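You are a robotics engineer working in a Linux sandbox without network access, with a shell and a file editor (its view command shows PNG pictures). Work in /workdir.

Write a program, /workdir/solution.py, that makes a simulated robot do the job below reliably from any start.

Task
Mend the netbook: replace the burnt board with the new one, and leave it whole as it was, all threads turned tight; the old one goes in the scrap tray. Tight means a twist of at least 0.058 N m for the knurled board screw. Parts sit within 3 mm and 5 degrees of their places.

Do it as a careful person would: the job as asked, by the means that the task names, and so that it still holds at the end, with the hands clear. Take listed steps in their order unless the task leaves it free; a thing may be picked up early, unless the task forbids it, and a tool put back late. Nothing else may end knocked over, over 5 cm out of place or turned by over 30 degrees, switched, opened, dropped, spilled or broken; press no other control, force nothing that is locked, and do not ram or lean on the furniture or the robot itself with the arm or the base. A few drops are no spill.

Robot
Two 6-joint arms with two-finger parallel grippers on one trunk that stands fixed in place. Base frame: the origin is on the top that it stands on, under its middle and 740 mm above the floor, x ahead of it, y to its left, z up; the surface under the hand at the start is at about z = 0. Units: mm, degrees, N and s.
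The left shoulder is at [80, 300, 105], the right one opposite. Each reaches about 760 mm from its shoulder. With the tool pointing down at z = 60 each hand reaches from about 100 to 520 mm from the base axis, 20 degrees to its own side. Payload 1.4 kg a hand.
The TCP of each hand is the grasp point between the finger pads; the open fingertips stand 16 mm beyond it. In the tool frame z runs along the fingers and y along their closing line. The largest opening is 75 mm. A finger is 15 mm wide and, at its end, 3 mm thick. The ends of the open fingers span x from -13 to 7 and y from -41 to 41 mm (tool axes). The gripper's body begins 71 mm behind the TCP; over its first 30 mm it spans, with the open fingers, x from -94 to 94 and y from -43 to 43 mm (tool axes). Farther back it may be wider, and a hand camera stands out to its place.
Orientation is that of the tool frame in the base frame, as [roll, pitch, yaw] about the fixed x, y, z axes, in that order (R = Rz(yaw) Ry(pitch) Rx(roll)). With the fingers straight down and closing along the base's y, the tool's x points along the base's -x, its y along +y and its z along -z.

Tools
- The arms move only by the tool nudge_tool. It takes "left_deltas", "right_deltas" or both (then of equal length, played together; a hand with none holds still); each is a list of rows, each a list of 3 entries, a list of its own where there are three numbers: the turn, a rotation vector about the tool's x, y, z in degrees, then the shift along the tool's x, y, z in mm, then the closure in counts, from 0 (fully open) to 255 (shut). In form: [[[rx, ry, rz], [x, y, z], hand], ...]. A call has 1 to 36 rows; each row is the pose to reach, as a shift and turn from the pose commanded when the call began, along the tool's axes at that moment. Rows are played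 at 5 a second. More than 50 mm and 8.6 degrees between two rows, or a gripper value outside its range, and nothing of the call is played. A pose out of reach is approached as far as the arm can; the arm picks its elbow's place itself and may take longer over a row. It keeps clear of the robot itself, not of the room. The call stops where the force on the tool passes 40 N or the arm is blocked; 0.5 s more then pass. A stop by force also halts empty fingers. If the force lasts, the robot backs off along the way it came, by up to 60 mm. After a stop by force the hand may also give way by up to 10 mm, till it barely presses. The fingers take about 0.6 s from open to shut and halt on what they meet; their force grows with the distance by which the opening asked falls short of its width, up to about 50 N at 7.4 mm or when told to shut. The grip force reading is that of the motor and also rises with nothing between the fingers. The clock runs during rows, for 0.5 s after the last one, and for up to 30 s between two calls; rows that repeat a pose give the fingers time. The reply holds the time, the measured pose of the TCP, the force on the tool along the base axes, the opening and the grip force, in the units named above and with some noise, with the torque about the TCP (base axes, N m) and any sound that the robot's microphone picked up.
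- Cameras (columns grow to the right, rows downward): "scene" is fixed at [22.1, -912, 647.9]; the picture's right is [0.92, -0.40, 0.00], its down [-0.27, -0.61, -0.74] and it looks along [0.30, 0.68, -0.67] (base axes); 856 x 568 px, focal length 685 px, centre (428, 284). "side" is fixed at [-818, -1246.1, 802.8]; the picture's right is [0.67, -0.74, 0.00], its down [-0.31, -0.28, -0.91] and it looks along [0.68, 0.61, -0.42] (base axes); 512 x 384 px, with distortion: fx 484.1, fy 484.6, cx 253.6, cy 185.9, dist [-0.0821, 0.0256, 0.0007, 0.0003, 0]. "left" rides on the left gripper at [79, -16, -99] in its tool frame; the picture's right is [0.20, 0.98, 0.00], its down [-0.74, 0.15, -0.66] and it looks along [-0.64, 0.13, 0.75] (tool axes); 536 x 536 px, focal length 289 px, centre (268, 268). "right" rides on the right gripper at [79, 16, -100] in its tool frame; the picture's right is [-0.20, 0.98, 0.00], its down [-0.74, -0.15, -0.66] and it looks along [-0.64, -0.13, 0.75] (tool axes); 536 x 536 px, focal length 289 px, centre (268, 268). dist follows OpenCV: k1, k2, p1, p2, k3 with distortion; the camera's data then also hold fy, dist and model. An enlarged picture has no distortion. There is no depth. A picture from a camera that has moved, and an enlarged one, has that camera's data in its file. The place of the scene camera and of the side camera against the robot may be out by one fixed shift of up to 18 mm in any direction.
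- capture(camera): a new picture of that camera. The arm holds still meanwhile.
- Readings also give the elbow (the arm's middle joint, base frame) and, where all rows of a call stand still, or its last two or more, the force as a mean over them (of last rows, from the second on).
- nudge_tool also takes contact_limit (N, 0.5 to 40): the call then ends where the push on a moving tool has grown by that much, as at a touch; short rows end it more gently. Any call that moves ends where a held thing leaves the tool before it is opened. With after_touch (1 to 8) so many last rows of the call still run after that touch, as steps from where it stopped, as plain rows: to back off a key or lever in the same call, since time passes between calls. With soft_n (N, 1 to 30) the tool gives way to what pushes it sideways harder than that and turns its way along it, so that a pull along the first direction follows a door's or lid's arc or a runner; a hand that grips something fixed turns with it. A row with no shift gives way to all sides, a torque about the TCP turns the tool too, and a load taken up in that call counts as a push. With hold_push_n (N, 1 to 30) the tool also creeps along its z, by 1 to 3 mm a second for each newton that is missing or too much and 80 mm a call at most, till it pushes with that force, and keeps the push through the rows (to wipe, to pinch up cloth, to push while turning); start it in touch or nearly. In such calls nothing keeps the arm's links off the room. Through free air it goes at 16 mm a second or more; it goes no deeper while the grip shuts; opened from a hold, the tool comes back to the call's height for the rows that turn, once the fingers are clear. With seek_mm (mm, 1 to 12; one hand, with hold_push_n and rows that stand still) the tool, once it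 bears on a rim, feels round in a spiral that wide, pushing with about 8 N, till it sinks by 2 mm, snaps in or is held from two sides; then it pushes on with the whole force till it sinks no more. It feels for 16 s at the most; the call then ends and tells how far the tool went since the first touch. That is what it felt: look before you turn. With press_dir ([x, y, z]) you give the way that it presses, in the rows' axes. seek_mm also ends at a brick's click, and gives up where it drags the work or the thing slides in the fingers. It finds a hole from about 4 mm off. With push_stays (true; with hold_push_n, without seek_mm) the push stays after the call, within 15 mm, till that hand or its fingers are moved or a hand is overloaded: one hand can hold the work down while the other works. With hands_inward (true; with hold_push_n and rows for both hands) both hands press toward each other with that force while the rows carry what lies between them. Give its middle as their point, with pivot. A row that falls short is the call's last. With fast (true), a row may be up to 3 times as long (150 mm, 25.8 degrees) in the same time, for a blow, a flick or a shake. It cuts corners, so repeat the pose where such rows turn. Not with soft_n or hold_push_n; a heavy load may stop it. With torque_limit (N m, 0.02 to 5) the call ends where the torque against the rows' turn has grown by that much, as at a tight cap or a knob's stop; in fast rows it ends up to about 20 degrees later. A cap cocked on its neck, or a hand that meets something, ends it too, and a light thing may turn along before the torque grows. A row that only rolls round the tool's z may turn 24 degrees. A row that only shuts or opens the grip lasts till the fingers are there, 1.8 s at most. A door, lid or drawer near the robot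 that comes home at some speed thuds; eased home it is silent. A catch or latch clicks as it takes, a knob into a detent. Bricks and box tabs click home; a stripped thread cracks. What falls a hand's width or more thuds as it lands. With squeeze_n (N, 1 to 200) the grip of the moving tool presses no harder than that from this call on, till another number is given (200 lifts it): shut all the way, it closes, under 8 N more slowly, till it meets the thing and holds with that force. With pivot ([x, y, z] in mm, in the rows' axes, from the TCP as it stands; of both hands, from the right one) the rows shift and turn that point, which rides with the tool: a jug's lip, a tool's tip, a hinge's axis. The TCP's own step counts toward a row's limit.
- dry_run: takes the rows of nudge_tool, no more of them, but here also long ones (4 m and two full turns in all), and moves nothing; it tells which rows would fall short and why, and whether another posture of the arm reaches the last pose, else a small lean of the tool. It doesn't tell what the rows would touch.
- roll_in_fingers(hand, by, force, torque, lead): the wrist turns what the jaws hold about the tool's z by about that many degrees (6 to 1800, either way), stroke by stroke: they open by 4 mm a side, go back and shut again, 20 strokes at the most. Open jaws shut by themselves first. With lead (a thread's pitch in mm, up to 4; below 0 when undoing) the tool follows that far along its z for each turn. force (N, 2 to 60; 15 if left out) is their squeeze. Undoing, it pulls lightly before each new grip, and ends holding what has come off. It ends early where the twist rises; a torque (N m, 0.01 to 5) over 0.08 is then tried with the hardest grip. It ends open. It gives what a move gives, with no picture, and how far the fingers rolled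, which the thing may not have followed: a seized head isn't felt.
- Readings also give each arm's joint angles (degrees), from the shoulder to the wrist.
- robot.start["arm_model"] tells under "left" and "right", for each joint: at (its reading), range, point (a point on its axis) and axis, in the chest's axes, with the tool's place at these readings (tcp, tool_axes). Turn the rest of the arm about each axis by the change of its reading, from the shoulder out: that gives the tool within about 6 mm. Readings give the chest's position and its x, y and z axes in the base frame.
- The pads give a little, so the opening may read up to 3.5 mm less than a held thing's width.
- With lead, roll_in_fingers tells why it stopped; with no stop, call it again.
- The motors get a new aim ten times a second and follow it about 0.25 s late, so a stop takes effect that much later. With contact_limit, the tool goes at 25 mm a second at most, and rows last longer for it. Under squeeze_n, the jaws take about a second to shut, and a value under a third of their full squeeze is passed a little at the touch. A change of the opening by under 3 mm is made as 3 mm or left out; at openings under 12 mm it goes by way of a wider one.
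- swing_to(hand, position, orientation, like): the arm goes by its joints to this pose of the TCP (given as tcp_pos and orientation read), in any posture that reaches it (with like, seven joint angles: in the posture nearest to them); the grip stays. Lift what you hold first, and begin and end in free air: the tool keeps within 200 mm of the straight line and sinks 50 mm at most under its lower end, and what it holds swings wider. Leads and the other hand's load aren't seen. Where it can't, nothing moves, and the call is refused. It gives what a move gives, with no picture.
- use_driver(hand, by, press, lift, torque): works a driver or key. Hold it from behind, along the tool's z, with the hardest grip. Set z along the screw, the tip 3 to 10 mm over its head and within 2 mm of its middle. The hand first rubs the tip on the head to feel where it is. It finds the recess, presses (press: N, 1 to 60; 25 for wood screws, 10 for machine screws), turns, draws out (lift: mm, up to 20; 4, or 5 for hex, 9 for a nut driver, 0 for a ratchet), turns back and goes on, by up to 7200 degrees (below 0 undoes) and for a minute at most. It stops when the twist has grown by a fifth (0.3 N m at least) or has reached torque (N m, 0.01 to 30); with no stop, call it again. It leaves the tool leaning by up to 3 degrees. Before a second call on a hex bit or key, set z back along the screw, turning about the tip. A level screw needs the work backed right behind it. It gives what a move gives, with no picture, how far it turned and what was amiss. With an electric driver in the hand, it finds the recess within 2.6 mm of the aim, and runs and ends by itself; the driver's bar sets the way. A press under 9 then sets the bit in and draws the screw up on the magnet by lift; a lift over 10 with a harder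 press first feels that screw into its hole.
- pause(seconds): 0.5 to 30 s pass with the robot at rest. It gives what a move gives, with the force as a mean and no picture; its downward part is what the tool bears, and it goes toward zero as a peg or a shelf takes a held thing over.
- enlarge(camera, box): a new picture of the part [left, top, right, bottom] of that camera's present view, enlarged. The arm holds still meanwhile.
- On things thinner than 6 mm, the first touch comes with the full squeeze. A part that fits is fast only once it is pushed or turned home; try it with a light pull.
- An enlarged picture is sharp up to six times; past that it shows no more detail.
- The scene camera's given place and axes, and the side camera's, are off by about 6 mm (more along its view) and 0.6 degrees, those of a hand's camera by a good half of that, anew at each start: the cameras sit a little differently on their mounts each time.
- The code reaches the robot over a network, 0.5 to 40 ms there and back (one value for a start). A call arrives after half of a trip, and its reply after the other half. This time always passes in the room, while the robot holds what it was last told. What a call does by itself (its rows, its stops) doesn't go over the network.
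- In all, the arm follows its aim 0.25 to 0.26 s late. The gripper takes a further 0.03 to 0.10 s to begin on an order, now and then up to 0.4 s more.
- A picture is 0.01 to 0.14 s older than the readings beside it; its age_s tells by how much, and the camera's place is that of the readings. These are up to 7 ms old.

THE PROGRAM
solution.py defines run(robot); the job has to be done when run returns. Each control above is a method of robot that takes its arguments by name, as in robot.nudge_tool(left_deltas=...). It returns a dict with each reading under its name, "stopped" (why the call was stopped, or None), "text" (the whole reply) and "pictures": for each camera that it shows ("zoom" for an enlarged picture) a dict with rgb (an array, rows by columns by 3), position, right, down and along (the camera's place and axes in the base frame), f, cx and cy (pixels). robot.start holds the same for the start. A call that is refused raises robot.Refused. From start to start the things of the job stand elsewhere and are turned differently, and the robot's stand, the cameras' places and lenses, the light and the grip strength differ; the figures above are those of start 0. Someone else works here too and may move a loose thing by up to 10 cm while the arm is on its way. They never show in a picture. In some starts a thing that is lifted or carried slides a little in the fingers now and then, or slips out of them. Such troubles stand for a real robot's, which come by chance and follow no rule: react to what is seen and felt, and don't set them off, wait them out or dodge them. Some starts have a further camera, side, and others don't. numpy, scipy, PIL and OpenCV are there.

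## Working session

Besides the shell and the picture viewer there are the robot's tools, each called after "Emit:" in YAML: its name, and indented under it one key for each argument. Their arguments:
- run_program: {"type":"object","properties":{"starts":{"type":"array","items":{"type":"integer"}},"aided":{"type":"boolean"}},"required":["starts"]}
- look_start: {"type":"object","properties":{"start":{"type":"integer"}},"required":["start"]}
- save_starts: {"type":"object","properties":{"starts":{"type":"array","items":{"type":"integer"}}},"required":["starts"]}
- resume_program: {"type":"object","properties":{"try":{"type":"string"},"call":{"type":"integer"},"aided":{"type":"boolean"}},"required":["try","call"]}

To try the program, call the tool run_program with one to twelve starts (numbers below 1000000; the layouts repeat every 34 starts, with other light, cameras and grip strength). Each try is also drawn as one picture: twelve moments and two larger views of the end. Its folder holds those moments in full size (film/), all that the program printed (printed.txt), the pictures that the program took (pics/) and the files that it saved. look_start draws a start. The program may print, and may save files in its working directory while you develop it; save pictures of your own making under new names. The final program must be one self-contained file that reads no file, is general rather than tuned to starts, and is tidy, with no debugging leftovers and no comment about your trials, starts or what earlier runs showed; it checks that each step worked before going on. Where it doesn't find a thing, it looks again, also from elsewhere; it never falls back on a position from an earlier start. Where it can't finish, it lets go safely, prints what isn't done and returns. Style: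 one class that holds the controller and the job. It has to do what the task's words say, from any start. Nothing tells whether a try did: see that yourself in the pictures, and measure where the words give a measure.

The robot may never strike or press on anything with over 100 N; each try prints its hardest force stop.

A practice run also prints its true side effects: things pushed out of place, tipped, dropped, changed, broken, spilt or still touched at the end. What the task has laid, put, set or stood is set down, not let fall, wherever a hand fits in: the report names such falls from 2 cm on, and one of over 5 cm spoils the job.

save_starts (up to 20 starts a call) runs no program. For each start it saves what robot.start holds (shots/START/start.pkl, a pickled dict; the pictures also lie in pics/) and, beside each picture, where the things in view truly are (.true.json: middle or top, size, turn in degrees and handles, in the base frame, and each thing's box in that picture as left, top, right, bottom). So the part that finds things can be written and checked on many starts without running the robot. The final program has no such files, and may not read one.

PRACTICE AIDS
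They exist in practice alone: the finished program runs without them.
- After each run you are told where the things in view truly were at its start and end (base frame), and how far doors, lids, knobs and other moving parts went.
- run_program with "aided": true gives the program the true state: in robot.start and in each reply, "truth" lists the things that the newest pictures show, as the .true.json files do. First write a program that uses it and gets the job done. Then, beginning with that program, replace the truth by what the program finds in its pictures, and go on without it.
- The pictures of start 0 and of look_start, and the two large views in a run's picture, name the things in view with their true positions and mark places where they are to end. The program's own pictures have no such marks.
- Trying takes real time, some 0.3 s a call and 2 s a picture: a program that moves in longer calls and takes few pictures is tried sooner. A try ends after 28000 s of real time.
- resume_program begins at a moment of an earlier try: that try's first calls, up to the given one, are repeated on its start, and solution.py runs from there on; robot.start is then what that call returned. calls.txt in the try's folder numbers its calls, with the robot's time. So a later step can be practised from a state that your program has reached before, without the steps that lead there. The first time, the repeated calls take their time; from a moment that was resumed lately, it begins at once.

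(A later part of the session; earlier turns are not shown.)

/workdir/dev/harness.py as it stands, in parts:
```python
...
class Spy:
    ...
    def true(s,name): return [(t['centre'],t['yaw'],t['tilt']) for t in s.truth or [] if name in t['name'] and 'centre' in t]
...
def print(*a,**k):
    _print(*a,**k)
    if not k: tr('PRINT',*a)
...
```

```bash
cd /workdir; cat src/f_handling.py src/g_screws.py
```

```text
    # -------------------------------------------------------------------- handling parts

    def line_up(self, goal, tolerance, item=None, landmark=None, radius=50):
        """Look and correct until the hand is at the goal, which is a function of what is seen."""
        for attempt in range(12):
            self.observe(item, landmark)
            miss = gap(goal(), self.hand)
            sideways = norm(miss[:2]) + radius * np.radians(abs(miss[5]))
            if max(sideways, abs(miss[2]) / 2.5, norm(miss[3:5]) / 2.5) < tolerance * (1 + attempt / 6):
                return
            self.creep(goal())
        raise RuntimeError('the hand does not come to rest at its aim')

    def within_reach(self, hand):
        over = raised(hand, max(0, CRUISE - hand[2, 3]))
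        return min(self.freedom(hand), self.freedom(over)) > 2 and self.clears_body(hand)

    def choose_grip(self, part, pose, goals, leans=(*range(0, 45, 5), -10, -17, -25)):
        """The most upright grip (the tool in the part's axes, and the width) that also reaches a goal."""
        for lean in leans:
            for *place, width in part.grips:
                grip = pinch(*place, lean)
                if self.within_reach(pose @ grip) and (not goals or self.goal_for(grip, goals) is not None):
                    return grip, width
        return None

    def goal_for(self, grip, goals):
        return next((goal for goal in goals if tilt_of(grip) < 18 and self.within_reach(goal @ grip)), None)

    def hold(self, item, width, squeeze):
        self.fingers(0, squeeze_n=squeeze)
        if not -4 < self.width - width < 2:
            self.fingers(width + 8)
            raise RuntimeError('the fingers did not close properly on the %s' % item.name)
        self.load, self.grip, self.held_width = item, inv(self.hand) @ item.pose, self.width
        item.seated = False

    def let_go(self):
        self.relax()
        self.load = None
        self.fingers(min(self.width + 9, WIDEST))
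        self.move(raised(self.hand, 30))

    def pick(self, part, goals=()):
        """Find a part, grip it and lift it clear."""
        if not part.seated:
            self.find(part)
        choice = self.choose_grip(part, part.pose, goals) or self.choose_grip(part, part.pose, ())
        if not choice:
            raise RuntimeError('the %s is out of reach' % part.name)
        grip, width = choice
        self.travel(raised(part.pose @ grip, 32))
        self.opening = width + (8 if part.seated and width > 40 else 14)
        seated, part.seated = part.seated, False
        self.observe(part)
        part.seated = seated
        self.move(raised(part.pose @ grip, 15))
        self.line_up(lambda: raised(part.pose @ grip, 15), 1.5, part, radius=20)
        self.move(part.pose @ grip, 5)
        self.line_up(lambda: part.pose @ grip, 0.8, part, radius=20)
        self.hold(part, width, 35)
        self.move(raised(self.hand, 14), 3)
        self.observe()

    def set_down(self, pose):
        """Lower the load until it rests about at this pose, and let go."""
        part = self.load
        self.move(raised(pose @ inv(self.grip), 6), 6)
        self.press(3, 16)
        self.let_go()
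        self.observe(part)

    def free_place(self, goals):
        """A pose on the bare table for the load that wastes little room, and from where it reaches a goal."""
        part = self.load
        places = [flat(*self.shoulder, 0, angle) @ flat(radius) for radius in range(175, 400, 14)
                  for angle in range(-120, 71, 3)]
        turns = [flat(yaw=yaw) for yaw in range(-180, 180, 15)]
        poses = [place @ turn for place in places if place[0, 3] < 60 and place[1, 3] < 280 for turn in turns]
        room = self.room_for(part, poses)
        cramp = np.maximum(0, 280 - norm([pose[:2, 3] - self.shoulder for pose in poses], axis=1))
        for index in np.argsort(0.1 * room.mean(axis=1) + 0.15 * cramp - np.minimum(room.min(axis=1), 22)):
            hand = poses[index] @ inv(self.grip)
            if (room[index].min() > 10 and self.freedom(hand) > 8 and self.within_reach(hand)
                    and self.choose_grip(part, poses[index], goals, [0])):
                return poses[index]
        raise RuntimeError('there is no free place for the %s' % part.name)

    def park(self, goals):
        """Set the load down on the bare table."""
        for _ in range(4):
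            pose = self.free_place(goals)
            self.travel(raised(pose @ inv(self.grip), 42))
            self.update_map(self.observe())
            if self.room_for(self.load, [pose]).min() > 6:
                return self.set_down(pose)
        raise RuntimeError('the places chosen for the %s were not free' % self.load.name)

    def fetch(self, part, goals):
        """Get a part into the hand so that it can be put at one of the goals, and give that goal."""
        for _ in range(3):
            if not self.load:
                self.pick(part, goals)
            goal = self.goal_for(inv(self.grip), goals)
            if goal is not None:
                return goal
            self.park(goals)
        raise RuntimeError('no grip brings the %s to its place' % part.name)

    def set_aside(self, part):
        if not self.load:
            self.pick(part, [part.seat] * part.seated)
        self.park([part.seat])

    def clear_rack(self):
        """Move the new board if it lies on the screw rack or hard to reach, and find the rack."""
        if not self.load:
            self.find(self.new)
        if (self.load or self.rack.pose is None or not self.choose_grip(self.new, self.new.pose, [self.new.seat])
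                or np.all(np.abs(apply(inv(self.new.pose) @ self.rack.pose, RACK_HOLES)) < (75, 90, 50), axis=1).any()):
            self.set_aside(self.new)
        self.find(self.rack)
        self.rack.pose = flat(*self.rack.pose[:2, 3], 0, yaw_of(self.rack.pose))

    def scrap(self):
        """Lay the burnt board in the scrap tray."""
        if not self.load:
            self.find(self.tray)
        goal = self.fetch(self.burnt, [self.tray.pose @ flat(0, 0, 4, yaw) for yaw in (180, 0)])
        inside = inv(self.tray.pose) @ goal
        self.travel(raised(goal @ inv(self.grip), 40))
        try:
            self.line_up(lambda: raised(self.tray.pose @ inside @ inv(self.grip), 36), 3, self.tray)
        except RuntimeError:
            if self.load:
                self.park(())
            raise
        self.set_down(self.tray.pose @ inside)
        self.observe(self.tray)
        rim = apply(inv(self.tray.pose) @ self.burnt.pose, self.burnt.solids[0])
        if np.any(np.abs(rim) > (68, 81, 16)):
            raise RuntimeError('the burnt board does not lie flat in the tray')

    def is_home(self, part):
        miss = gap(part.pose, part.seat)
        return norm(miss[:2]) < 2.3 and miss[2] < (2.2 if part.push else 1.4) and norm(miss[3:]) < 3

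    def install(self, part):
        """Put a part onto its pins or into its guides, and press until its catch takes if it has one."""
        self.fetch(part, [part.seat])
        self.travel(raised(part.seat @ inv(self.grip), 25))
        self.observe()
        self.move(raised(part.seat @ inv(self.grip), 9), 6)
        self.line_up(lambda: raised(part.seat @ inv(self.grip), 8), 0.7)
        fast = self.press(4, 14) or not part.push
        self.observe()
        if not fast and part.pose[2, 3] - part.seat[2, 3] < 3:
            touching = self.command
            fast = self.press(part.push, 15)
            self.send(self.straight(self.command, touching, 5))
            self.observe()
        if not (fast and self.is_home(part)):
            raise RuntimeError('the %s did not go home' % part.name)
        self.let_go()
        self.observe(part)
        part.seated = self.is_home(part)
        if not part.seated:
            raise RuntimeError('the %s does not sit in its place' % part.name)

    # ---------------------------------------------------------------------------- screws

    def see_head(self, screw, radius=4):
        """Measure a screw's place and turn in an enlarged picture. Gives by how much it had turned."""
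        view = self.look(screw.pose[:3, 3], 5)
        view.hidden[:] = 0
        pose = find_cross(view, screw.pose, radius)
        if pose is None:
            raise RuntimeError('the %s is not where it should be' % screw.name)
        ray = pose[:3, 3] - view.camera[:3, 3]
        trust = (1, 1, 1) if screw is self.load else (1, 1, 0.05)
        pose[:3, 3] += ray * np.dot(trust * ray, screw.pose[:3, 3] - pose[:3, 3]) / np.dot(trust * ray, ray)
        turn, screw.pose = wrap(yaw_of(pose) - yaw_of(screw.pose)), pose
        if screw is self.load:
            self.grip = inv(self.hand) @ pose
        return turn

    @staticmethod
    def on_head(hole, height, yaw):
        """The tool's pose for gripping a screw whose head stands this high over its hole."""
        return pinch(hole[0], hole[1], hole[2] + max(2.3, height + 1.5), yaw)

    def stroke_ends(self, hole):
        """The least and the greatest yaw of the strokes at this hole."""
        middle = self.bearing(hole)
        middle += np.mean([self.joints_for(self.on_head(hole, 0, middle + turn))[5] for turn in (-100, 100)])
        return middle - STROKE / 2, middle + STROKE / 2

    def straddle(self, screw, hole, height, yaw, landmark=None):
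        """Bring the open fingers round the head of a screw."""
        self.travel(raised(self.on_head(hole, height, yaw), 20))
        self.fingers(19)
        self.line_up(lambda: raised(self.on_head(hole, height, yaw), 16), 1.8, landmark=landmark, radius=5)
        screw.pose = flat(*hole) @ flat(z=height + HEAD)
        self.see_head(screw)
        height = screw.pose[2, 3] - hole[2] - HEAD
        self.move(self.on_head(hole, height, yaw), 5)
        self.line_up(lambda: self.on_head(hole, height, yaw), 0.7, landmark=landmark, radius=5)
        self.see_head(screw)

    def roll(self, hole, heights, yaws, opening, **limits):
        """Shut or open the fingers, and then turn them about a screw's axis. Gives the yaw that they reach."""
        count = int(abs(yaws[1] - yaws[0]) / (23 if opening else 16)) + 2
        rows = [self.aim_for(self.on_head(hole, height, yaw))
                for height, yaw in np.linspace((heights[0], yaws[0]), (heights[1], yaws[1]), count)[1:]]
        self.opening = opening
        self.send([self.command] + rows, fast=True, squeeze_n=55, **limits)
        return np.mean(yaws) + wrap(yaw_of(self.hand) - np.mean(yaws))

    def stroke(self, screw, hole, start, end, **limits):
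        """Grip a screw and turn it. Gives the yaw that the fingers reach."""
        height = screw.pose[2, 3] - hole[2] - HEAD
        after = float(np.clip(height + PITCH * (end - start) / 360, 0, PITCH * TURNS))
        reached = self.roll(hole, (height, after), (start, end), 0, **limits)
        if not 6 < self.width < 12:
            raise RuntimeError('the fingers lost the head of the %s' % screw.name)
        screw.pose = flat(*hole) @ flat(z=after + HEAD, yaw=yaw_of(screw.pose) + reached - start)
        screw.undone += (reached - start) / 360
        return reached

    def turn_back(self, screw, hole, reached, start):
        """Let go of a screw and turn the fingers back. Tells whether it had followed them in the stroke."""
        height = screw.pose[2, 3] - hole[2] - HEAD
        self.roll(hole, (height, height), (reached, start), 19)
        self.line_up(lambda: self.on_head(hole, height, start), 1.5, radius=0)
        return abs(self.see_head(screw)) < 20

    def twist(self, hole, yaw):
        """Turn a seated screw on in small steps until it is well tight. Gives the twist beyond the wrist's friction."""
        idle, turning = [], []
        for step in range(26):
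            self.roll(hole, (0, 0), (yaw - 6 * step, yaw - 6 * step - 6), 19 if step < 6 else 0)
            (idle if step < 6 else turning).append(self.reply['right_moment'][2])
            if len(turning) >= 4 and np.mean(turning[-4:]) - np.mean(idle) > 1.6 * TIGHT:
                break
        return np.mean(turning[-max(4, len(turning) // 2):]) - np.mean(idle)

    def lift_screw(self, screw, landmark=None):
        """Grip the screw between the fingers and pull lightly. Tells whether it came out."""
        self.hold(screw, 10, 45)
        pose = screw.pose
        self.observe(landmark=landmark)
        screw.pose = pose
        self.see_head(screw)
        start = self.hand
        for _ in range(5):
            self.send([raised(self.command, 2)])
            if self.upthrust < -9:
                break
        self.see_head(screw)
        if screw.pose[2, 3] - pose[2, 3] < 4:
            self.move(start)
            self.load, screw.pose = None, pose
            self.fingers(19)
            return False
        self.move(raised(start, 20), 5)
        return True

    def insert(self, hole, yaw, depth, landmark=None):
        """Put the shank of the screw in the fingers this deep into a hole.

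        A first touch beside the hole gives its height, and so how far along the line of sight it truly is.
        """
        screw, aim = self.load, hole

        def above(height, shift):
            upright = flat(*aim, yaw) @ flat(*shift, height + SHANK + HEAD)
            return upright @ flat(yaw=-yaw_of(inv(self.grip))) @ inv(self.grip)

        def touch(height, shift, tolerance):
            self.move(above(height, shift), 5)
            self.line_up(lambda: above(height, shift), tolerance, landmark=landmark, radius=0)
            self.press(3, depth + height + 4)
            self.observe(landmark=landmark)
            self.see_head(screw)
            return screw.pose[2, 3] - HEAD - SHANK - hole[2]

        self.travel(above(12, BESIDE))
        self.observe(landmark=landmark)
        self.see_head(screw)
        surface = touch(4, BESIDE, 1.2)
        ray = (self.hand @ self.mount)[:3, 3] - hole
        aim = hole + ray * surface / ray[2]
        for shift in SEARCH:
            self.move(raised(self.hand, 5), 5)
            if touch(2.8, shift, 0.45) < surface - 0.65 * depth:
                return
        raise RuntimeError('the %s does not go into its hole' % screw.name)

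    def undo(self, index):
        """Unscrew a screw from the burnt board and stand it in the rack."""
        screw, hole = self.screws[index], apply(self.burnt.pose, SCREW_HOLES[index])
        low, high = self.stroke_ends(hole)
        if not self.load:
            self.straddle(screw, hole, PITCH * min(screw.undone, TURNS), low)
        while not self.load:
            reached = self.stroke(screw, hole, low, high)
            if screw.undone < TURNS - 0.5 or not self.lift_screw(screw):
                self.turn_back(screw, hole, reached, low)
                if screw.undone > 2 * TURNS:
                    raise RuntimeError('the %s does not come loose' % screw.name)
        stand = apply(self.rack.pose, RACK_HOLES[index])
        self.insert(stand, self.bearing(stand), SHANK, self.rack)
        self.let_go()
        self.observe(landmark=self.rack)
        screw.pose = flat(*stand) @ flat(z=HEAD)
        self.see_head(screw)

    def set_screw(self, index):
        """Take a screw from the rack, put it into its hole in the new board and start its thread."""
        screw, hole = self.screws[index], apply(self.new.pose, SCREW_HOLES[index])
        if not self.load:
            stand = apply(self.rack.pose, RACK_HOLES[index])
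            self.straddle(screw, stand, 0, self.bearing(stand), self.rack)
            if not self.lift_screw(screw, self.rack):
                raise RuntimeError('the %s does not come out of the rack' % screw.name)
        yaw = self.bearing(hole)
        self.insert(hole, yaw, SHANK - PITCH * TURNS)
        pressed = self.hand[2, 3] - self.on_head(hole, 0, yaw)[2, 3] - 1.5
        screw.undone = TURNS + (self.roll(hole, (pressed, pressed), (yaw, self.stroke_ends(hole)[0]), 0) - yaw) / 360
        if self.lift_screw(screw):
            raise RuntimeError('the thread of the %s did not take' % screw.name)

    def tighten(self, index):
        """Turn a screw down onto the new board, and then tight."""
        screw, hole = self.screws[index], apply(self.new.pose, SCREW_HOLES[index])
        low, high = self.stroke_ends(hole)
        self.straddle(screw, hole, PITCH * max(screw.undone, 0), high)
        for _ in range(18):
            reached = self.stroke(screw, hole, high, low, torque_limit=0.07)
            stopped = self.reply['stopped']
            followed = self.turn_back(screw, hole, reached, high)
            if (stopped or not followed) and screw.undone < 0.1:
                screw.twist = self.twist(hole, high)
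                if screw.twist > 1.15 * TIGHT:
                    return self.fingers(19)
                self.fingers(19)
                self.straddle(screw, hole, 0, high)
        raise RuntimeError('the %s does not draw tight' % screw.name)
```

```bash
cd /workdir; cat src/h_job.py; echo ------; cat dev/harness.py dev/x.py; echo -----; cat dev/x2.py; cat dev/ed.py; cat dev/leaf.py; ls; ls dev
```

```text
    # ------------------------------------------------------------------------------- job

    def get_ready(self):
        """Calibrate the camera, find the netbook, and calibrate the arm by looking at it from all sides."""
        self.base, self.offsets, self.play, self.samples = np.eye(4), np.zeros(6), np.zeros(6), []
        self.opening = WIDEST
        for radius, angle in ((230, -62), (230, -85), (230, 50), (300, -70)):
            self.travel(flat(*self.shoulder, 0, angle) @ downward(radius, 0, 100, -28))
            if self.calibrate_camera():
                break
        else:
            raise RuntimeError('the camera does not see the fingers clearly')
        for radius, angle in ((210, 0), (210, 25), (210, -25), (290, 0)):
            self.travel(flat(*self.shoulder, 0, angle) @ downward(radius, 0, 140, 0))
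            view = self.look()
            guesses = candidates(view, NETBOOK, 0, 20, self.hand[:2, 3], 180, range(-180, 180, 3))
            found = max((fit(view, NETBOOK, pose, (10, 4), 8, self.hand[:3, 3]) for pose in guesses),
                        key=lambda found: found.count)
            if found.share > 0.5 and found.count > 400:
                break
        else:
            raise RuntimeError('the netbook is nowhere to be seen')
        hand = inv(found.pose) @ self.hand
        self.base = inv(flat(*found.pose[:2, 3], 0, yaw_of(found.pose)))
        self.learn(hand)
        self.map_middle = self.shoulder
        views = []
        for place in ((-20, 0, 125, -45), (20, 20, 80, -90), (0, 0, 70, 0), (0, -40, 70, 45), (0, 60, 100, 90)):
            self.travel(downward(*place))
            views.append(self.look())
            self.take_bearings(views[-1], slack=(4, 2), reach=6)
        ring = rectangle(LIGHT, 0, 0, 230, 310, 0, spacing=5)
        self.table_tint = np.median(np.vstack([tint(sample(view.image, in_sight(view, ring, np.eye(4))[1]))
                                               for view in views]), axis=0)
        for view in views:
            self.update_map(view)

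    def survey(self):
        """Look round for bare table, the tray, the rack and the new board."""
        for place in self.lookouts()[6::-1]:
            view = self.look_at(*place)
            for item in (self.new, self.rack, self.tray):
                if view and item.pose is None:
                    self.spot(view, item, place)

    def inspect(self):
        """Check from above that all parts sit in their places."""
        self.travel(downward(0, 10, 110, -90))
        self.fingers(WIDEST)
        view = self.observe()
        for part in (self.new, self.cooler, self.battery):
            self.refit(view, part)
            miss = gap(part.pose, part.seat)
            if norm(miss[:3]) > 3 or norm(miss[3:]) > 5:
                raise RuntimeError('the %s is out of its place' % part.name)

    def steps(self):
        steps = [('finding the netbook', self.get_ready), ('looking round', self.survey),
                 ('clearing the screw rack', self.clear_rack),
                 ('taking the battery out', self.set_aside, self.battery),
                 ('taking the cooler off', self.set_aside, self.cooler)]
        steps += [('undoing screw %d' % (index + 1), self.undo, index) for index in range(3)]
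        steps += [('scrapping the burnt board', self.scrap), ('fitting the new board', self.install, self.new)]
        for index in range(3):
            steps += [('setting screw %d' % (index + 1), self.set_screw, index),
                      ('tightening screw %d' % (index + 1), self.tighten, index)]
        return steps + [('fitting the cooler', self.install, self.cooler),
                        ('fitting the battery', self.install, self.battery), ('the last check', self.inspect)]

    def attempt(self, name, action, *arguments):
        """Do a step, and again if something goes wrong. Tells whether it worked."""
        for _ in range(6):
            try:
                if self.opening == 0 and not self.load:
                    self.fingers(self.width + 11)
                action(*arguments)
                return True
            except (RuntimeError, self.robot.Refused) as trouble:
                print('Trouble in %s: %s.' % (name, trouble))
        return False

    def withdraw(self):
        """Set down whatever is still held, and lift the hand clear."""
        if self.load:
            self.press(3, CRUISE + 20)
            self.let_go()
        self.move(raised(self.hand, max(0, 100 - self.hand[2, 3])))

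    def repair(self):
        steps = self.steps()
        while steps and self.attempt(*steps[0]):
            steps.pop(0)
        self.attempt('withdrawing', self.withdraw)
        print('Not done: %s.' % ', '.join(step[0] for step in steps) if steps else 'The netbook is mended.')


def run(robot):
    NetbookRepair(robot).repair()
------

# ======== development harness
import pickle, time, os, traceback, sys
np.set_printoptions(precision=2,suppress=True,linewidth=220)
TR=open('trace.txt','w',buffering=1); SPY=[None]
def tr(*a): print(SPY[0].n,*a,file=TR)
class Spy:
    def __init__(s,robot,n=0): s._r=robot; s.start=robot.start; s.Refused=robot.Refused; s.n=n; s.log=[]; s.job=None; s.truth=None; SPY[0]=s
    def __getattr__(s,name):
        def call(**k):
            j=s.job; cmd=j.command.copy(); s.n+=1
            r=getattr(s._r,name)(**k); s.truth=r.get('truth')
            e=dict(n=s.n,name=name,args=k,cmd=cmd,reply={a:b for a,b in r.items() if a not in('pictures','text') and not a.startswith('left')})
            if r.get('heard') or r.get('stopped'): tr('!!',r.get('heard'),r.get('stopped'))
            odd=[l for l in r['text'].split('\n') if l and not l.startswith(('left_','right_','clock','chest','right joints allow','heard'))]
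            if odd and name not in ('capture','enlarge') and 'every row' not in odd[0]: tr('??',odd)
            if r.get('pictures'):
                p=dict(list(r['pictures'].values())[0]); os.makedirs('v',exist_ok=True); cv2.imwrite('v/%d.jpg'%s.n,p.pop('rgb')[...,::-1],[cv2.IMWRITE_JPEG_QUALITY,96,cv2.IMWRITE_JPEG_SAMPLING_FACTOR,0x111111])
                e.update(pic=p,hand=j.hand,mount=j.mount,joints=j.joints,width=j.width)
            s.log.append(e); return r
        return call
    def true(s,name): return [(t['centre'],t['yaw'],t['tilt']) for t in s.truth or [] if name in t['name'] and 'centre' in t]
def P6(T): return None if T is None else np.r_[T[:3,3],tilt_of(T),yaw_of(T)]
FITS=[]
_fit=fit
def fit(*a,**k):
    f=_fit(*a,**k); FITS.append('%d/%.2f'%(f.count,f.share)); return f
_best=best_fit
def best_fit(*a,**k):
    n=len(FITS); f=_best(*a,**k); first=FITS[n]; del FITS[n:]; s='%d/%.2f'%(f.count,f.share); FITS.append(s if s==first else first+'>'+s); return f
def traced(name,after):
    if not hasattr(NetbookRepair,name): return
    orig=getattr(NetbookRepair,name)
    def w(j,*a,**k):
        n=len(FITS); pre=SimpleNamespace(hand=j.hand,grip=j.grip,n=SPY[0].n,poses=[getattr(x,'pose',None) for x in a])
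        try: r=orig(j,*a,**k)
        except RuntimeError as e: tr('  ',name,'FAILED',e,FITS[n:][-6:]); raise
        tr('  ',name,*after(j,pre,a,r,' '.join(FITS[n:][-3:]))); return r
    setattr(NetbookRepair,name,w)
traced('calibrate_camera',lambda j,p,a,r,f:(f,j.mount[:3,3]))
traced('take_bearings',lambda j,p,a,r,f:(f,gap(j.hand,p.hand),'at',P6(j.hand)))
traced('refit',lambda j,p,a,r,f:(a[1].name,f,gap(a[1].pose,p.poses[1]),'at',P6(a[1].pose)))
traced('spot',lambda j,p,a,r,f:(a[1].name,r,f,P6(a[1].pose) if r else ''))
traced('see_head',lambda j,p,a,r,f:(f,gap(a[0].pose,p.poses[0]),'at',P6(a[0].pose),'grip',j.grip[:3,3] if j.load else ''))
traced('line_up',lambda j,p,a,r,f:('calls',SPY[0].n-p.n,gap(a[0](),j.hand)))
traced('press',lambda j,p,a,r,f:(a,'calls',SPY[0].n-p.n,gap(j.hand,p.hand)[:3],'F',j.reply['right_contact_force'],'over %.1f'%(j.read[2,3]-j.command[2,3]),r))
traced('travel',lambda j,p,a,r,f:(P6(a[0]),'miss',gap(a[0],j.hand)[:3],'lag',j.lag,'F',j.reply['right_contact_force']))
traced('hold',lambda j,p,a,r,f:(a[0].name,j.width,j.reply['right_finger_force']))
traced('roll',lambda j,p,a,r,f:(P6(j.hand),j.width,j.reply['right_finger_force'],'F',j.reply['right_contact_force'],'Mz',j.reply['right_moment'][2],'t',j.reply['clock']))
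traced('tighten',lambda j,p,a,r,f:('twist',getattr(j.screws[a[0]],'twist',None)))
traced('free_place',lambda j,p,a,r,f:(P6(r),j.room_for(j.load,[r]).min()))
traced('twist',lambda j,p,a,r,f:(r,'calls',SPY[0].n-p.n))
_print=print
def print(*a,**k):
    _print(*a,**k)
    if not k: tr('PRINT',*a)
traced('lift_screw',lambda j,p,a,r,f:(r,))
def checkpoint(job,label):
    pickle.dump({k:v for k,v in vars(job).items() if k!='robot'},open('state_%d.pkl'%job.robot.n,'wb')); tr('## checkpoint',label,'t',job.reply['clock'])
def session(robot,body,resume=None):
    spy=Spy(robot,resume[1] if resume else 0)
    if resume:
        job=NetbookRepair.__new__(NetbookRepair); vars(job).update(pickle.load(open('/workdir/runs/%s/state_%d.pkl'%resume,'rb'))); job.robot=spy
        for items,m in (([job.battery],BATTERY),([job.cooler],COOLER),([job.burnt,job.new],BOARD),([job.rack],RACK),([job.tray],TRAY),(job.screws,SCREW)):
            for it in items: vars(it).update(m)
    else: job=NetbookRepair(spy)
    spy.job=job; t=time.time()
    try: body(job)
    except Exception: print(traceback.format_exc()[-200:]); tr(traceback.format_exc())
    checkpoint(job,'end'); pickle.dump(spy.log,open('log.pkl','wb')); print('real time',round(time.time()-t),'cpu',round(time.process_time()))
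def whole(j,until=None,skip=()):
    j.done=getattr(j,'done',[])
    for step in j.steps():
        if step[0] in j.done or any(s in step[0] for s in skip): continue
        tr('====',step[0])
        if not j.attempt(*step): print('GAVE UP at',step[0]); checkpoint(j,'gave up'); j.attempt('withdrawing',j.withdraw); return
        j.done.append(step[0]); checkpoint(j,'after '+step[0])
        if until and until in step[0]: return
    j.withdraw(); print('mended; twists',[round(float(getattr(s,'twist',0)),3) for s in j.screws])
def run(robot): session(robot,whole)
-----
def run(robot): session(robot,lambda j:whole(j,'tightening screw 3'),('026_start174',289))
import re
def sub(f,a,b):
    p='/workdir/src/'+[x for x in __import__('os').listdir('/workdir/src') if x.startswith(f)][0] if len(f)==1 else f
    s=open(p).read(); assert s.count(a)==1,(f,a,s.count(a)); open(p,'w').write(s.replace(a,b))
def method(f,name,text):
    """replace a whole def (method or function)"""
    p='/workdir/src/'+[x for x in __import__('os').listdir('/workdir/src') if x.startswith(f)][0]
    L=open(p).read().split('\n'); i=[k for k,l in enumerate(L) if re.match(r'(    )?def %s\('%name,l)]; assert len(i)==1,name
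    i=i[0]; ind=len(L[i])-len(L[i].lstrip()); k=i+1
    while k<len(L) and (not L[k].strip() or len(L[k])-len(L[k].lstrip())>ind): k+=1
    while not L[k-1].strip(): k-=1
    L[i:k]=text.strip('\n').split('\n') if text else []; open(p,'w').write('\n'.join(L))
import sys,glob,re
for d in sorted(glob.glob('/workdir/runs/%s_*'%sys.argv[1])):
    s=int(d.split('start')[1]); t=open(d+'/printed.txt').read().strip().split('\n')
    print(s,'L%d'%(s%34),' | '.join(x.replace('Trouble in ','')[:90] for x in t))
__pycache__
dev
pics
runs
shots
solution.py
src
start0
view
arm1.py
arm2.py
ba.py
ba1.pkl
ba2.pkl
ba2.py
build.sh
calls.py
common.py
ed.py
events.py
fing.pkl
fing.py
fing2.py
harness.py
lag.py
leaf.py
lib0.py
m2.py
m3.py
margins.py
mont.py
o1.py
ortho.py
past.py
r1.pkl
r1.py
r2.py
r3.py
reach.py
refine.py
showmap.py
src_old
stiff.py
summ.py
t1.py
t2.py
t3.py
t4.py
t5.py
t6.py
t7.py
t8.py
t9.py
tilt.py
tools.py
tr.sh
trouble.sh
x.py
x1.py
x2.py
x3.py
x4.py
x5.py
x6.py
x7.py
x8.py
```

```bash
cd /workdir; ls runs | tail -5; ls runs/026_start171 | head -40; python3 - <<'E'
import json,glob
f=sorted(glob.glob('/workdir/shots/1/pics/*.true.json')+glob.glob('/workdir/shots/1/*.true.json'))
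print(f)
d=json.load(open([x for x in f if 'scene' in x][0]))
for t in (d if isinstance(d,list) else d.get('things',d)): print(str(t)[:260])
E
cat dev/events.py; head -20 dev/tools.py
```

```text
026_start189
026_start190
026_start197
026_start200
027_start174
calls.txt
film
film.png
log.pkl
pics
printed.txt
solution.py
state_1008.pkl
state_1011.pkl
state_1012.pkl
state_128.pkl
state_14.pkl
state_230.pkl
state_30.pkl
state_337.pkl
state_459.pkl
state_487.pkl
state_527.pkl
state_578.pkl
state_59.pkl
state_648.pkl
state_706.pkl
state_772.pkl
state_848.pkl
state_88.pkl
state_920.pkl
state_963.pkl
trace.txt
v
['/workdir/shots/1/pics/000_left.true.json', '/workdir/shots/1/pics/000_right.true.json', '/workdir/shots/1/pics/000_scene.true.json', '/workdir/shots/1/pics/000_side.true.json']
{'name': 'new board', 'centre': [288.0, 55.0, 17.0], 'size': [126.0, 96.0, 13.0], 'yaw': 157.0, 'tilt': 2, 'foot_top_z': [9.0, 26.0], 'box': [322, 407, 420, 517]}
{'name': 'knurled board screw', 'centre': [353.0, -167.0, 19.0], 'size': [10.0, 10.0, 18.0], 'yaw': -90.0, 'tilt': 0, 'foot_top_z': [11.0, 28.0], 'box': [402, 320, 410, 330]}
{'name': 'knurled board screw', 'centre': [286.0, -167.0, 19.0], 'size': [10.0, 10.0, 18.0], 'yaw': -90.0, 'tilt': 0, 'foot_top_z': [11.0, 28.0], 'box': [445, 335, 453, 346]}
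{'name': 'knurled board screw', 'centre': [286.0, -272.0, 19.0], 'size': [10.0, 10.0, 18.0], 'yaw': -90.0, 'tilt': 0, 'foot_top_z': [11.0, 28.0], 'box': [480, 294, 488, 304]}
{'name': 'netbook cooler', 'centre': [332.0, -303.0, 20.0], 'size': [130.0, 64.0, 16.0], 'yaw': -90.0, 'tilt': 0, 'foot_top_z': [12.0, 28.0], 'box': [439, 255, 503, 308]}
{'name': 'netbook battery', 'centre': [239.0, -257.0, 18.0], 'size': [160.0, 73.0, 16.0], 'yaw': -90.0, 'tilt': 0, 'foot_top_z': [10.0, 26.0], 'box': [477, 281, 557, 362]}
{'name': 'burnt board', 'centre': [316.0, -219.0, 21.0], 'size': [126.0, 96.0, 13.0], 'yaw': -90.0, 'tilt': 0, 'foot_top_z': [15.0, 28.0], 'box': [395, 283, 498, 354]}
{'name': 'scrap', 'top': [238.0, -520.0, 4.0], 'size': [159.0, 134.0], 'yaw': -76.0}
{'name': 'netbook leaflet', 'centre': [532.0, -240.0, 133.0], 'size': [420.0, 193.0, 265.0], 'yaw': -89.0, 'tilt': 0, 'foot_top_z': [0.0, 265.0], 'box': [170, 78, 450, 361]}
{'name': 'wiring chart', 'centre': [553.0, 375.0, 133.0], 'size': [420.0, 193.0, 265.0], 'yaw': -90.0, 'tilt': 0, 'foot_top_z': [0.0, 265.0], 'box': [0, 331, 152, 568]}
{'name': 'red power plug', 'centre': [242.0, 223.0, 6.0], 'size': [12.0, 12.0, 46.0], 'yaw': 180.0, 'tilt': 90, 'foot_top_z': [0.0, 12.0]}
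{'name': 'yellow network plug', 'centre': [277.0, 167.0, 7.0], 'size': [15.0, 13.0, 48.0], 'yaw': 180.0, 'tilt': 90, 'foot_top_z': [0.0, 13.0]}
{'name': 'green data plug', 'centre': [207.0, 163.0, 5.0], 'size': [17.0, 10.0, 46.0], 'yaw': 180.0, 'tilt': 90, 'foot_top_z': [0.0, 10.0], 'box': [366, 546, 378, 564]}
{'name': 'black power plug', 'centre': [172.0, 218.0, 6.0], 'size': [12.0, 12.0, 46.0], 'yaw': 180.0, 'tilt': 90, 'foot_top_z': [0.0, 12.0]}
{'name': 'scrap tray', 'centre': [238.0, -520.0, 13.0], 'size': [165.0, 140.0, 26.0], 'yaw': -76.0, 'tilt': 0, 'foot_top_z': [0.0, 26.0], 'box': [528, 196, 606, 270]}
{'name': 'foam pad', 'centre': [338.0, -21.0, 5.0], 'size': [136.0, 104.0, 10.0], 'yaw': -116.0, 'tilt': 0, 'foot_top_z': [0.0, 10.0], 'box': [318, 359, 424, 430]}
import re,glob,sys,numpy as np
np.set_printoptions(precision=0,suppress=True,linewidth=200)
for d in sorted(glob.glob('/workdir/runs/%s_*'%sys.argv[1])):
    last={}; held=None; ev=[]
    for l in open(d+'/trace.txt'):
        m=re.match(r'(\d+) +hold ([a-z ]+?) [\d.]+ ',l)
        if m: held=m[2]
        m=re.match(r'(\d+) +(spot) ([a-z ]+) True .*\[(.*)\]',l) or re.match(r'(\d+) +(refit) ([a-z ]+?) \d.* at \[(.*)\]',l)
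        if 'slipped' in l and 'PRINT' in l: ev.append('%s:OUT %s'%(l.split()[0],held)); last.pop(held,None)
        if m:
            p=np.array(m[4].split(),float)
            if m[2]=='spot' and m[3] in last and np.linalg.norm(p[:2]-last[m[3]][:2])>18: ev.append('%s:moved %s %s->%s'%(m[1],m[3],last[m[3]][[0,1,4]],p[[0,1,4]]))
            if m[2]=='refit':
                g=np.array(re.search(r'\[(.*?)\] at',l)[1].split(),float)
                if m[3]==held and (np.linalg.norm(g[:3])>4.5 or np.linalg.norm(g[3:])>4): ev.append('%s:slide %s %.0fmm %.0fdeg'%(m[1],m[3],np.linalg.norm(g[:3]),np.linalg.norm(g[3:])))
            last[m[3]]=p
        m=re.match(r'(\d+) +see_head .*?\[(.*?)\] at .* grip \[',l)
        if m:
            g=np.array(m[2].split(),float)
            if np.linalg.norm(g[:3])>2.5: ev.append('%s:screw %s'%(m[1],g))
    if ev: print(d[-3:],'; '.join(ev))
import pickle,json,time,glob,sys
for f in sorted(glob.glob('/workdir/src/[abc]_*.py')): exec(open(f).read())
np.set_printoptions(precision=2,suppress=True,linewidth=200)
_logs={}
def rundir(run): return glob.glob('/workdir/runs/%s*'%run)[0] if not glob.glob('/workdir/runs/%s'%run) else '/workdir/runs/%s'%run
def getlog(run):
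    if run not in _logs: _logs[run]={e['n']:e for e in pickle.load(open(rundir(run)+'/log.pkl','rb'))}
    return _logs[run]
def getview(run,n,mask=True):
    e=getlog(run)[n]; p=dict(e['pic'],rgb=cv2.imread(glob.glob(rundir(run)+'/v/%d.*'%n)[0])[...,::-1]); h=e['hand']
    v=make_view(p,h@e['mount']); v.rgb=p['rgb']; v.hand=h; v.mount=e['mount']; v.width=e['width']
    if mask:
        for sign in (-1,1):
            for part in (FINGER[1:7], np.vstack([FINGER[[0, 1, 6, 7]], FINGER_ROOT])): hide(v, apply(h, finger(part, sign, e['width'])))
        hide(v, apply(h, corners(-43, 0, 104, 130, -95, -69)))
    return v
def overlay(v,items,s=1.5):
    im=cv2.resize(v.rgb[...,::-1],None,fx=s,fy=s,interpolation=cv2.INTER_CUBIC)
    for o,T in items:
        rows,px,n,sc=in_sight(v,o,T)
```

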